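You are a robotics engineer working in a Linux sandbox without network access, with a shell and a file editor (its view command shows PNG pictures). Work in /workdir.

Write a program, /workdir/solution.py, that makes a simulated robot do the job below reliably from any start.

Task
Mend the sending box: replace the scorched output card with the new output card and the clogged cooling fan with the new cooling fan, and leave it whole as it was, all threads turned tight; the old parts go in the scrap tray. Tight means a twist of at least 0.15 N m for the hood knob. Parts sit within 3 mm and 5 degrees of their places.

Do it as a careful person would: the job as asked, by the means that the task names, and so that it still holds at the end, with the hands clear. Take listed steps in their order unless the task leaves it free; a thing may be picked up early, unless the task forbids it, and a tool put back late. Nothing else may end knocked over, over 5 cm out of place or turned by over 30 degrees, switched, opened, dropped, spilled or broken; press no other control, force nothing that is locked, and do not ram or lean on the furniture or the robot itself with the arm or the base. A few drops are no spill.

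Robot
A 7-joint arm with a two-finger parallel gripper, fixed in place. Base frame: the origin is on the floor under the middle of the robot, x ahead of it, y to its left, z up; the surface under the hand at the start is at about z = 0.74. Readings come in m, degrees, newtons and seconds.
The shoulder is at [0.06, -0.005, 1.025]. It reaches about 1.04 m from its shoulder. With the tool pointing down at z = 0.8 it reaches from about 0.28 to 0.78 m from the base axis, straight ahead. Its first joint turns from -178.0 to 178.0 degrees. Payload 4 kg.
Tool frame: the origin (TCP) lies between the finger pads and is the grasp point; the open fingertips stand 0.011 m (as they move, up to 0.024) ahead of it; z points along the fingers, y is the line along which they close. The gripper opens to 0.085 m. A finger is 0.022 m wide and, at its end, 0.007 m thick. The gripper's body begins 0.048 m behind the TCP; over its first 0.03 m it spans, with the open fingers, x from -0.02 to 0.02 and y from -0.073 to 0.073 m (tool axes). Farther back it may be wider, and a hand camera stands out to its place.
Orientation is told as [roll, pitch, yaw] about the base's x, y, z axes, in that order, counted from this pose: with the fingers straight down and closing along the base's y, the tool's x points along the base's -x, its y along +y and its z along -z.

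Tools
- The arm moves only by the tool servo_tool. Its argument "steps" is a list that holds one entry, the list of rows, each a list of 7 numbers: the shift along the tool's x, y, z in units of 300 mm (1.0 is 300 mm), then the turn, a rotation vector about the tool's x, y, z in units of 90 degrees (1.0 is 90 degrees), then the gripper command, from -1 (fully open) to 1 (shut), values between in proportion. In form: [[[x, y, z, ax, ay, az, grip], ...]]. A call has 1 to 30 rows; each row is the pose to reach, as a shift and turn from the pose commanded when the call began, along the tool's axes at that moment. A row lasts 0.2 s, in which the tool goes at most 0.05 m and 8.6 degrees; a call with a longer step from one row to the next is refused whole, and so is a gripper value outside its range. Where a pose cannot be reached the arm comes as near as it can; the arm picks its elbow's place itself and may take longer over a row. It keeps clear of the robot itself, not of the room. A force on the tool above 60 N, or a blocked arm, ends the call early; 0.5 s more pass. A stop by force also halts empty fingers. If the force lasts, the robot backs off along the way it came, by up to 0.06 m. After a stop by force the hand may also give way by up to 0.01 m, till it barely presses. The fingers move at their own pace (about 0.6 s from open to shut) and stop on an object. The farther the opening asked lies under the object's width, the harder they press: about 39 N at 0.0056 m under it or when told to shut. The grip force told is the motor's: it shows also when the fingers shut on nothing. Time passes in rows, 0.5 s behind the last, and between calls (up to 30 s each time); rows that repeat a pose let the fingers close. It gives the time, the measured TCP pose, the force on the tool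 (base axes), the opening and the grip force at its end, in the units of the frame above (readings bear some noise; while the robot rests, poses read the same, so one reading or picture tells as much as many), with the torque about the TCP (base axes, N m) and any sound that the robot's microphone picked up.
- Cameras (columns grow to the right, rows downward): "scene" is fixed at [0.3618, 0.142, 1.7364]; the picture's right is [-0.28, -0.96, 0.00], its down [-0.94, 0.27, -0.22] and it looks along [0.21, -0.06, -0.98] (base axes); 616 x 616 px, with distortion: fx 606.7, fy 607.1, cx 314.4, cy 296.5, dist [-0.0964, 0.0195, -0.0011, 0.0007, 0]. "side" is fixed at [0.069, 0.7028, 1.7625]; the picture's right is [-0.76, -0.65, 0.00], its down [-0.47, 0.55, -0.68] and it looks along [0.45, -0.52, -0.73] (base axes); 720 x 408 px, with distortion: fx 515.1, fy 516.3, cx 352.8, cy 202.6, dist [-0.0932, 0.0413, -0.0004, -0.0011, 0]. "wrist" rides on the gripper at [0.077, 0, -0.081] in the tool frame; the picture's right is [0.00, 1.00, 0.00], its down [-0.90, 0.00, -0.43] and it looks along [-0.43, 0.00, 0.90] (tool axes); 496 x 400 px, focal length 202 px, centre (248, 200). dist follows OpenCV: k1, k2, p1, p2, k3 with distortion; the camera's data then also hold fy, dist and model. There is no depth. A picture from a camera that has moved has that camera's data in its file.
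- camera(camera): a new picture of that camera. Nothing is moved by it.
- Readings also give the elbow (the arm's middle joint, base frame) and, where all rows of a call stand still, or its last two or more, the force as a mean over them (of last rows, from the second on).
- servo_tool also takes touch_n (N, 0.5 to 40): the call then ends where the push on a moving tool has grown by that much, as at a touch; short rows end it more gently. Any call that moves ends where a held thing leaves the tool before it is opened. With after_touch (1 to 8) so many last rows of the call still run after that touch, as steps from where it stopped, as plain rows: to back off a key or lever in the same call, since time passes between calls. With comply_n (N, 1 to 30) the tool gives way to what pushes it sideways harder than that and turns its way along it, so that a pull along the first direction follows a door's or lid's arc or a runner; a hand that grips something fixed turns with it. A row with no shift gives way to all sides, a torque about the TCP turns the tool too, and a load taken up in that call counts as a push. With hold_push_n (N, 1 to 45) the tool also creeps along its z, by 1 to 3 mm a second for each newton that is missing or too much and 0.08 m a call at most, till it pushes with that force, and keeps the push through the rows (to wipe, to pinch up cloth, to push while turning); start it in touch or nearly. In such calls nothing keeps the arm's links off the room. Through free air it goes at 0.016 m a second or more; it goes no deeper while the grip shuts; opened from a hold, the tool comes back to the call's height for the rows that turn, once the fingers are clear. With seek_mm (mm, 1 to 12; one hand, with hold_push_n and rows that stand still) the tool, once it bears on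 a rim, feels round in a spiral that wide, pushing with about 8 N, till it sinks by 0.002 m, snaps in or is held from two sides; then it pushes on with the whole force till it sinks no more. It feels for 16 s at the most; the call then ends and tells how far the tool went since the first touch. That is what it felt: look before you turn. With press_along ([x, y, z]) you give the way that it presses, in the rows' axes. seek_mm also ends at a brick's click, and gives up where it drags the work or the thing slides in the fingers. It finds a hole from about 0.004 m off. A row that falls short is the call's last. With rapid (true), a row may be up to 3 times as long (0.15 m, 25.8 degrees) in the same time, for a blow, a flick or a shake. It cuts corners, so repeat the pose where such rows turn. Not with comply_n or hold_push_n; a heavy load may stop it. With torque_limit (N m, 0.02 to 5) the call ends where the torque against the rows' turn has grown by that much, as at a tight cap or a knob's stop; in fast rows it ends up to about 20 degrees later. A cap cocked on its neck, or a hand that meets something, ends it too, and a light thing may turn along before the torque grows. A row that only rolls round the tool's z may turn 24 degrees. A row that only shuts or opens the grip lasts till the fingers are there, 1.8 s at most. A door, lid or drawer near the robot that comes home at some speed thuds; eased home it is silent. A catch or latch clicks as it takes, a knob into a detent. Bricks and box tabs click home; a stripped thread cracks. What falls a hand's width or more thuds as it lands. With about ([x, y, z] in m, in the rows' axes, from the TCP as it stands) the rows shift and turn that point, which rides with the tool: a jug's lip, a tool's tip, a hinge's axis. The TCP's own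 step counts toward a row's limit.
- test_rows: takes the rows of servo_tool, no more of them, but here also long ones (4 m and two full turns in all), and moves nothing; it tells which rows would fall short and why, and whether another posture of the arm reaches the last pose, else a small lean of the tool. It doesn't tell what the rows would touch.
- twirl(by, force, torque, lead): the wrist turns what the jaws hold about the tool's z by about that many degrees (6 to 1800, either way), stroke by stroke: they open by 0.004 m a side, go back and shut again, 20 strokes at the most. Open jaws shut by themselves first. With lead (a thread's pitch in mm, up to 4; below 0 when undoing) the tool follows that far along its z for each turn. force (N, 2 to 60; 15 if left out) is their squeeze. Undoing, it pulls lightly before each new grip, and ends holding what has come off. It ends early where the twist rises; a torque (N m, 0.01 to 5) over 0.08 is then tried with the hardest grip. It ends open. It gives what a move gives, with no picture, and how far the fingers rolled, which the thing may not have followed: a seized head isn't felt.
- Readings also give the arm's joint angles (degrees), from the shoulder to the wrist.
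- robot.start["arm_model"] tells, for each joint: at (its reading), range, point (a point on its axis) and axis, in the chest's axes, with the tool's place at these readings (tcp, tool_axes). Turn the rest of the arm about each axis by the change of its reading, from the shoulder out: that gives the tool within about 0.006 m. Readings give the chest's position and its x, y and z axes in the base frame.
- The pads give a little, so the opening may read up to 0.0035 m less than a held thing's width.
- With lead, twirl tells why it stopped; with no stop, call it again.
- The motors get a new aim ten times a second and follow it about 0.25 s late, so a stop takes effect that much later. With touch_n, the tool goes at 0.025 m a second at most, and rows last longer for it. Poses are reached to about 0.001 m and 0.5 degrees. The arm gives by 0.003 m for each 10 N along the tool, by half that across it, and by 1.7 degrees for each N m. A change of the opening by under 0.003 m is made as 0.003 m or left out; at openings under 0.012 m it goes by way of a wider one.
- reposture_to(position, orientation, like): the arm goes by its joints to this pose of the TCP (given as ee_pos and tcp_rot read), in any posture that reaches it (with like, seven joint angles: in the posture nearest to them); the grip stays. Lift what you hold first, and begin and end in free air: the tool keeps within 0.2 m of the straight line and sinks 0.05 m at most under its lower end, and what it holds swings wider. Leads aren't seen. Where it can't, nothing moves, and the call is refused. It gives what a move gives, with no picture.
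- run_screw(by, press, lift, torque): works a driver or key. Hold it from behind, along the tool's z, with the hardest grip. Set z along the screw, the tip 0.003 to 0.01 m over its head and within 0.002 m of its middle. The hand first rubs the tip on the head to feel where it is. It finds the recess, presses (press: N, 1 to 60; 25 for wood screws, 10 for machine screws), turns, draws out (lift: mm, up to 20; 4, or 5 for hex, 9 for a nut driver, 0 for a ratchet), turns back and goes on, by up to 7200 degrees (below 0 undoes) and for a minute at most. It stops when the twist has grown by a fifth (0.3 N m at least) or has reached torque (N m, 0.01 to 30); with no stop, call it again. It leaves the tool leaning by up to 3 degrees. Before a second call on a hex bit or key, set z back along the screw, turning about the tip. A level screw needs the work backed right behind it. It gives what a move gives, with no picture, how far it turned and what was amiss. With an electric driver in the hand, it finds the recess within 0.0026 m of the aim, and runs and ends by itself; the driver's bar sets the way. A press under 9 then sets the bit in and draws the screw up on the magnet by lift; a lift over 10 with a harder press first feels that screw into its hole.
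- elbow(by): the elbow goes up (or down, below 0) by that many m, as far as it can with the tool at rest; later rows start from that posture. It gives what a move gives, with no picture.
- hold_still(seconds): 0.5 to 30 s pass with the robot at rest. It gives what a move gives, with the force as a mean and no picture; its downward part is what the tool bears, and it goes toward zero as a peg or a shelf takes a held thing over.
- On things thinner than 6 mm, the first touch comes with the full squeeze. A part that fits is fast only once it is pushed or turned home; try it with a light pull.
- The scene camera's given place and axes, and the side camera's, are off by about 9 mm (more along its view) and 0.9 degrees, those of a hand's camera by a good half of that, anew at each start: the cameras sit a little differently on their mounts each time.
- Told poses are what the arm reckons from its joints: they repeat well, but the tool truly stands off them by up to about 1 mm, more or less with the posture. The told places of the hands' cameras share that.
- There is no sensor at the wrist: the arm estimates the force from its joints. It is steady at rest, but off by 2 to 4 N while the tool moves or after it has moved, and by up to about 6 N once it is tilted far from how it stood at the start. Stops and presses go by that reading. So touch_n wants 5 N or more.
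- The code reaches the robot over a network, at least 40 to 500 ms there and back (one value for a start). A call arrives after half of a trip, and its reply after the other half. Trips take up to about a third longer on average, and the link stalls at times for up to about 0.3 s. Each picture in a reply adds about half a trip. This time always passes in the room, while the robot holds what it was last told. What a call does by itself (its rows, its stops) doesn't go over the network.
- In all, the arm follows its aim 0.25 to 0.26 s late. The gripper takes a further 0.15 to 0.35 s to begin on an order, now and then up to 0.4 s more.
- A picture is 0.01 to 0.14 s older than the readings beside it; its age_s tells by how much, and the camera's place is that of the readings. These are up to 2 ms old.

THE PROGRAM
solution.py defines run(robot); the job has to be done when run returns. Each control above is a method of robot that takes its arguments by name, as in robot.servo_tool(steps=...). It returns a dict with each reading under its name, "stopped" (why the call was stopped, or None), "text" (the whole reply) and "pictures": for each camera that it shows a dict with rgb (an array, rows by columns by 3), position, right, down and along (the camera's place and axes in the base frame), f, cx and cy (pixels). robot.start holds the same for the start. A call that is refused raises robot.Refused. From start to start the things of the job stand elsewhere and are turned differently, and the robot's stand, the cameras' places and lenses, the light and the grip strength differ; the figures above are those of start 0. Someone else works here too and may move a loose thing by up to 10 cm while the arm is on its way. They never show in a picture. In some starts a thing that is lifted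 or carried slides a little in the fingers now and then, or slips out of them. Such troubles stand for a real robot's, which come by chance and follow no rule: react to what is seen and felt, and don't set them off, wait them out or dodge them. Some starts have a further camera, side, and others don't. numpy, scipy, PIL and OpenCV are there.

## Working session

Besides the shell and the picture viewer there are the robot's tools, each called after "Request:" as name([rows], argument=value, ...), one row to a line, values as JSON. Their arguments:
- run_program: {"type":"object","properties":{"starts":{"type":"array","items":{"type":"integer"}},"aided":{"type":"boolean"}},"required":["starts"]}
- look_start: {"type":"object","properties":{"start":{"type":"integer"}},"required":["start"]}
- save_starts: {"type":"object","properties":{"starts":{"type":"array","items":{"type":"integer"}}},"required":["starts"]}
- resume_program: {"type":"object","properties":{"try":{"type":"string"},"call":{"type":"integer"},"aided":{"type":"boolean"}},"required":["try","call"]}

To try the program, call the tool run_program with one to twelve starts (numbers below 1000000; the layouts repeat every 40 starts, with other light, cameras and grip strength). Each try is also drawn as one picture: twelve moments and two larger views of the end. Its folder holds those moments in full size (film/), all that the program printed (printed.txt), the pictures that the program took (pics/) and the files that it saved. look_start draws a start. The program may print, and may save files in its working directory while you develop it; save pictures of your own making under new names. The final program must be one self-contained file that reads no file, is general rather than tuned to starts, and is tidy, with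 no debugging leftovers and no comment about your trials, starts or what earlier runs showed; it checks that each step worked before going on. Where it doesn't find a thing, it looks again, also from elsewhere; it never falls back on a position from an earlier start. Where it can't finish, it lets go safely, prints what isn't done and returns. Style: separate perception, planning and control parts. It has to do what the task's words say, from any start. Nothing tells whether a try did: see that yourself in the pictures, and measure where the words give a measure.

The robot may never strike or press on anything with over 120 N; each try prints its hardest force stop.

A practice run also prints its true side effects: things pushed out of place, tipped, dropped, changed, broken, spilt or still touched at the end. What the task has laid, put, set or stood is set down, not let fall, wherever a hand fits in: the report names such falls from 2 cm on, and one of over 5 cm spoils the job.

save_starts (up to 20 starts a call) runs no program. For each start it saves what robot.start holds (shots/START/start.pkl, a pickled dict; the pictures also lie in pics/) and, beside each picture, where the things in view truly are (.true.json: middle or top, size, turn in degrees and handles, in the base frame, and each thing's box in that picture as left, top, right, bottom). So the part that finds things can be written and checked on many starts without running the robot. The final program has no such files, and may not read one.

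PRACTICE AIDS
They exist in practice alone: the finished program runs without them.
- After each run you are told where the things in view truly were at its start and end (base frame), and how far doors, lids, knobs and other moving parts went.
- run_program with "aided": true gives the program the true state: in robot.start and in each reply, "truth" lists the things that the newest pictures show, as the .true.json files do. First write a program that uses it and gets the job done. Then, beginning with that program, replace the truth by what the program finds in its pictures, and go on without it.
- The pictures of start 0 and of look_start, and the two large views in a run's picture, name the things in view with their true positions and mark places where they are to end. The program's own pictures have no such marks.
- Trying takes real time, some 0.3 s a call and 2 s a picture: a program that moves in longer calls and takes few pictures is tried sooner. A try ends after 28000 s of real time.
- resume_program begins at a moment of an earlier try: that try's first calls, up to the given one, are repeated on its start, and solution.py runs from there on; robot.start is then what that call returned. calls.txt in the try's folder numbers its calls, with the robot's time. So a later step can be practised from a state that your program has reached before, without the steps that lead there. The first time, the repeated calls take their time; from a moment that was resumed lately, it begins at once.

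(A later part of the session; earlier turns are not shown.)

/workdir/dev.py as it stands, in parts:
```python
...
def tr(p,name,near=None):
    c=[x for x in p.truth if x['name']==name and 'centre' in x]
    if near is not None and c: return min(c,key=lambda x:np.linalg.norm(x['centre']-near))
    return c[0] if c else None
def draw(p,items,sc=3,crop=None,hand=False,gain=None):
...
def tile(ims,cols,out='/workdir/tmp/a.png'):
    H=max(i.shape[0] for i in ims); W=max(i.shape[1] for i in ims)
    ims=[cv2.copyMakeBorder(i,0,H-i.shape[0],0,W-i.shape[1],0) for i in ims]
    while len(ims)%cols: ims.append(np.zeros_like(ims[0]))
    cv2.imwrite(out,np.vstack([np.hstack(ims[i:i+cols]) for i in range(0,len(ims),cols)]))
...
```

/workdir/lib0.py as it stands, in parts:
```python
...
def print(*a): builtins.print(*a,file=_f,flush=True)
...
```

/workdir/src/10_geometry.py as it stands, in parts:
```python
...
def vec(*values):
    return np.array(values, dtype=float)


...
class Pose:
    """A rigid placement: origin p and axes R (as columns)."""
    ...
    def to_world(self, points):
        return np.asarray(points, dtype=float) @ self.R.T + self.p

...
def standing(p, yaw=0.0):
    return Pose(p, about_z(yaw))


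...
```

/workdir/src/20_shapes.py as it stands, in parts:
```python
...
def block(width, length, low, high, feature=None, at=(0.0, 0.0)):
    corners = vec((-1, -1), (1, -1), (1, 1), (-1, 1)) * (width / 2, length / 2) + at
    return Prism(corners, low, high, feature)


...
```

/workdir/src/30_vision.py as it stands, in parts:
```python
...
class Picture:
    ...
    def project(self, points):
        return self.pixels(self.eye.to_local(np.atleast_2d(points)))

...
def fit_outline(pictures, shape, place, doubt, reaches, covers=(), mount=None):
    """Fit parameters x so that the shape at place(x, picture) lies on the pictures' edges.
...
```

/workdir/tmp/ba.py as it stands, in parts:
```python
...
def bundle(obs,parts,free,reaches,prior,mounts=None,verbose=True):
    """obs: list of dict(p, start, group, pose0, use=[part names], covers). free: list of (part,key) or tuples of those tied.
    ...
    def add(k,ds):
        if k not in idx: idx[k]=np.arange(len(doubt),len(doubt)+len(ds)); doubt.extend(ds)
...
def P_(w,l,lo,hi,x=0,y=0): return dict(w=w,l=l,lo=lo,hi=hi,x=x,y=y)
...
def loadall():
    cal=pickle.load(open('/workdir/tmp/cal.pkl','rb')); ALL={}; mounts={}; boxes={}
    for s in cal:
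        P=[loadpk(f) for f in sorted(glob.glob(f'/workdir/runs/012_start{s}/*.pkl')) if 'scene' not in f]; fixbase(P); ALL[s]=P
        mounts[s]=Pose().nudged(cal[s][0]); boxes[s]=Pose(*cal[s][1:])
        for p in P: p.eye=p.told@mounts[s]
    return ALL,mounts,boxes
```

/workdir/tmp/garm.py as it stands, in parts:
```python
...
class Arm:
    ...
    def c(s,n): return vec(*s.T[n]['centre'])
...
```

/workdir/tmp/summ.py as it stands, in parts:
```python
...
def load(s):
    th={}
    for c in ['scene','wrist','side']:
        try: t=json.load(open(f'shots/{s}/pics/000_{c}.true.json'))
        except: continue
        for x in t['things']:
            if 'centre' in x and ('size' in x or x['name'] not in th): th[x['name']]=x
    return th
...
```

View /workdir/tmp/a.png

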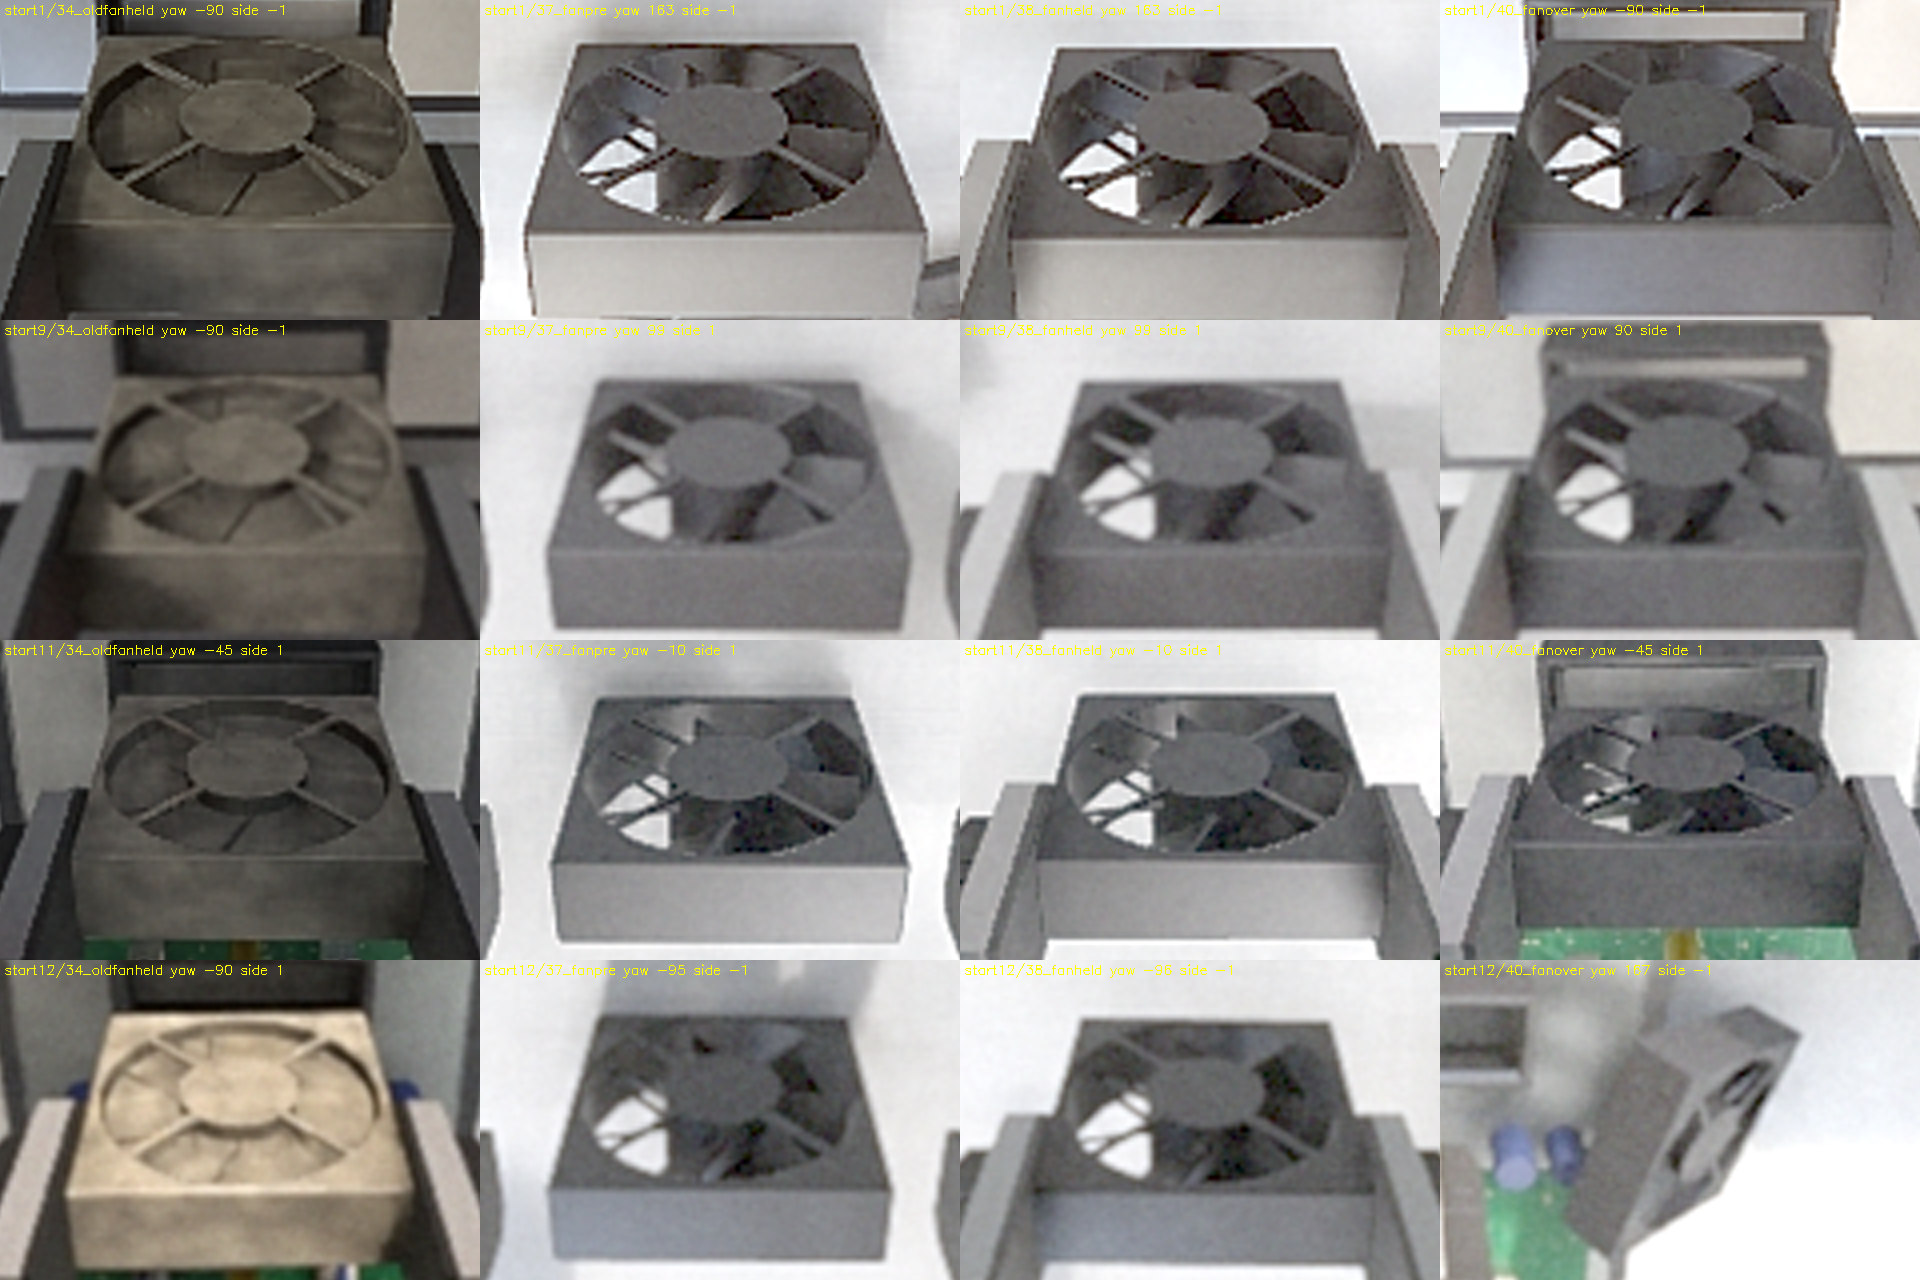

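```bash
cd /workdir
cat > tmp/t7.py <<'EOF'
exec(open('/workdir/tmp/ba.py').read())
ALL,mounts,boxes=loadall()
FEATURES['cream']=vec(1,0.5,-1.2)
pr=dict(mount=[.1,.1,.1,.02,.02,.02],group=[2,2,0.3,0.3,3,3],pic=[0.15,0.15,0.15])
parts={'board':('b','blue',P_(2.2,56,7,45)),'tab':('b',None,P_(8,22,29,45.2)),'holder':('b',None,P_(44,84,-4,18))}
obs=[]
for s in ALL:
    for p in ALL[s]:
        n=p.name.split('_')[-1]
        t=[x for x in p.truth if x['name']=='output card' and 'centre' in x and x['centre'][2]<0.77]
        if n in('card','cal','cardpre') and t:
            t=t[0]; k=int(p.name.split('/')[1][:2])
            obs.append(dict(p=p,start=s,group=s,pose0=standing([*t['centre'][:2],0.7437],t['yaw']+90),use=list(parts),covers=[([block(.12,.18,0,.073)],boxes[s])] if k<20 else []))
        if n in('open','oldcardheld','cardover'):
            obs.append(dict(p=p,start=s,group=(s,n),gp=[.6,.6,.2,.2,.5,.5],pose0=boxes[s]@Pose((0.0257,0.046,0.016)),use=['board','tab']))
X,idx,D=bundle(obs,parts,['board.w','board.l','board.hi=tab.hi','board.lo'],[4,3,2,2,1.5,1.5],pr,mounts)
for k in idx:
    if k[0]=='g' and k[1] in ALL: print(k,X[idx[k]])
def cr(o): c=np.clip(o['p'].project(o['pose'].to_world([0,0,0.025]))[0],60,o['p'].size-60); return (c[0]-60,c[1]-55,c[0]+60,c[1]+55)
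sel=[o for o in obs if o['p'].name.endswith(('14_card','cardpre','22_open'))]
ims=[draw(o['p'],[(o['shape'],o['pose'])],4,cr(o)) for o in sel[:8]]
parts={'fan':('b','dark',P_(50,15,0,50))}; obs=[]
for s in ALL:
    for p in ALL[s]:
        n=p.name.split('_')[-1]; t=tr(p,'cooling fan'); k=int(p.name.split('/')[1][:2])
        if n in('fan','cal','fanpre','open') and t: obs.append(dict(p=p,start=s,group=s,gp=[2,2,.2,.1,.1,2],pose0=standing([*t['centre'][:2],0.7397],t['yaw']+90),use=list(parts),covers=[([block(.12,.18,0,.073)],boxes[s])] if k<20 else []))
X,idx,D=bundle(obs,parts,['fan.w','fan.l','fan.hi'],[4,3,2,2,1.5,1.5],pr,mounts)
for k in idx:
    if k[0]=='g' and k[1] in ALL: print(k,X[idx[k]])
ims+=[draw(o['p'],[(o['shape'],o['pose'])],4,cr(o)) for o in obs if o['p'].name.endswith('fanpre')]
tile(ims,4)
EOF
python3 tmp/t7.py; python3 - <<'EOF'
import sys; sys.path.insert(0,'/workdir/tmp')
import json,glob,numpy as np
seen={}
for s in range(40):
    T=[t for f in glob.glob(f'/workdir/shots/{s}/pics/*.true.json') for t in json.load(open(f))['things']]
    h=[t for t in T if t['name']=='sending box hood'][0]; a=np.radians(h['yaw']+90); R=np.array([[np.cos(a),np.sin(a)],[-np.sin(a),np.cos(a)]])
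    for t in T:
        if 'centre' in t and t['name'] not in('output card','cooling fan','spares holder','cloth'):
            k=(t['name'],tuple(np.round(R@(np.array(t['centre'][:2])-h['centre'][:2])/0.005)*0.005),tuple(t.get('size',())),round(t.get('yaw',0)-h['yaw'])%360,t.get('tilt'),tuple(t.get('foot_top_z',())))
            seen.setdefault(k,set()).add(s)
for k,v in sorted(seen.items()): print(k[0],np.round(k[1],3),k[2:],len(v))
EOF
```

```text
board.w 2.47 +-0.11 | board.l 55.29 +-0.22 | board.hi=tab.hi 44.47 +-0.22 | board.lo 8.92 +-0.35 | 
board 1447 supp 0.81 rms 0.30 | 
('g', 1) [-0.67   0.721 -0.006  0.002  1.249  0.091]
('g', 9) [ 0.143 -0.469 -0.032  0.005  1.225 -0.584]
('g', 11) [ 0.077  0.251  0.037 -0.005  0.998  0.01 ]
('g', 12) [-1.112 -0.142  0.031  0.033  1.34   0.122]
fan.w 49.25 +-0.06 | fan.l 13.90 +-0.10 | fan.hi 49.73 +-0.15 | 
fan 2440 supp 0.97 rms 0.28 | 
('g', 1) [-0.546 -0.414 -0.169 -0.025  0.024 -0.256]
('g', 9) [-0.952  1.073 -0.242  0.063  0.015 -0.138]
('g', 11) [ 0.219 -0.316  0.129 -0.045 -0.01   0.026]
('g', 12) [-0.188  0.695  0.544  0.042 -0.042 -0.226]
hood knob [0. 0.] ((0.028, 0.028, 0.017), 0, 0, (0.827, 0.844)) 40
module puller [ 0.135 -0.02 ] ((0.032, 0.06, 0.064), 270, 0, (0.74, 0.804)) 11
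scrap tray [ 0.005 -0.235] ((0.13, 0.17, 0.03), 0, 0, (0.74, 0.77)) 21
sending box [0. 0.] ((0.188, 0.128, 0.096), 0, 0, (0.74, 0.836)) 26
sending box hood [0. 0.] ((0.18, 0.12, 0.08), 0, 0, (0.747, 0.827)) 40
sending box leaflet [ 0.285 -0.095] ((0.42, 0.193, 0.265), 2, 0, (0.74, 1.005)) 1
sending box leaflet [ 0.31 -0.02] ((0.42, 0.193, 0.265), 359, 0, (0.74, 1.005)) 1
```

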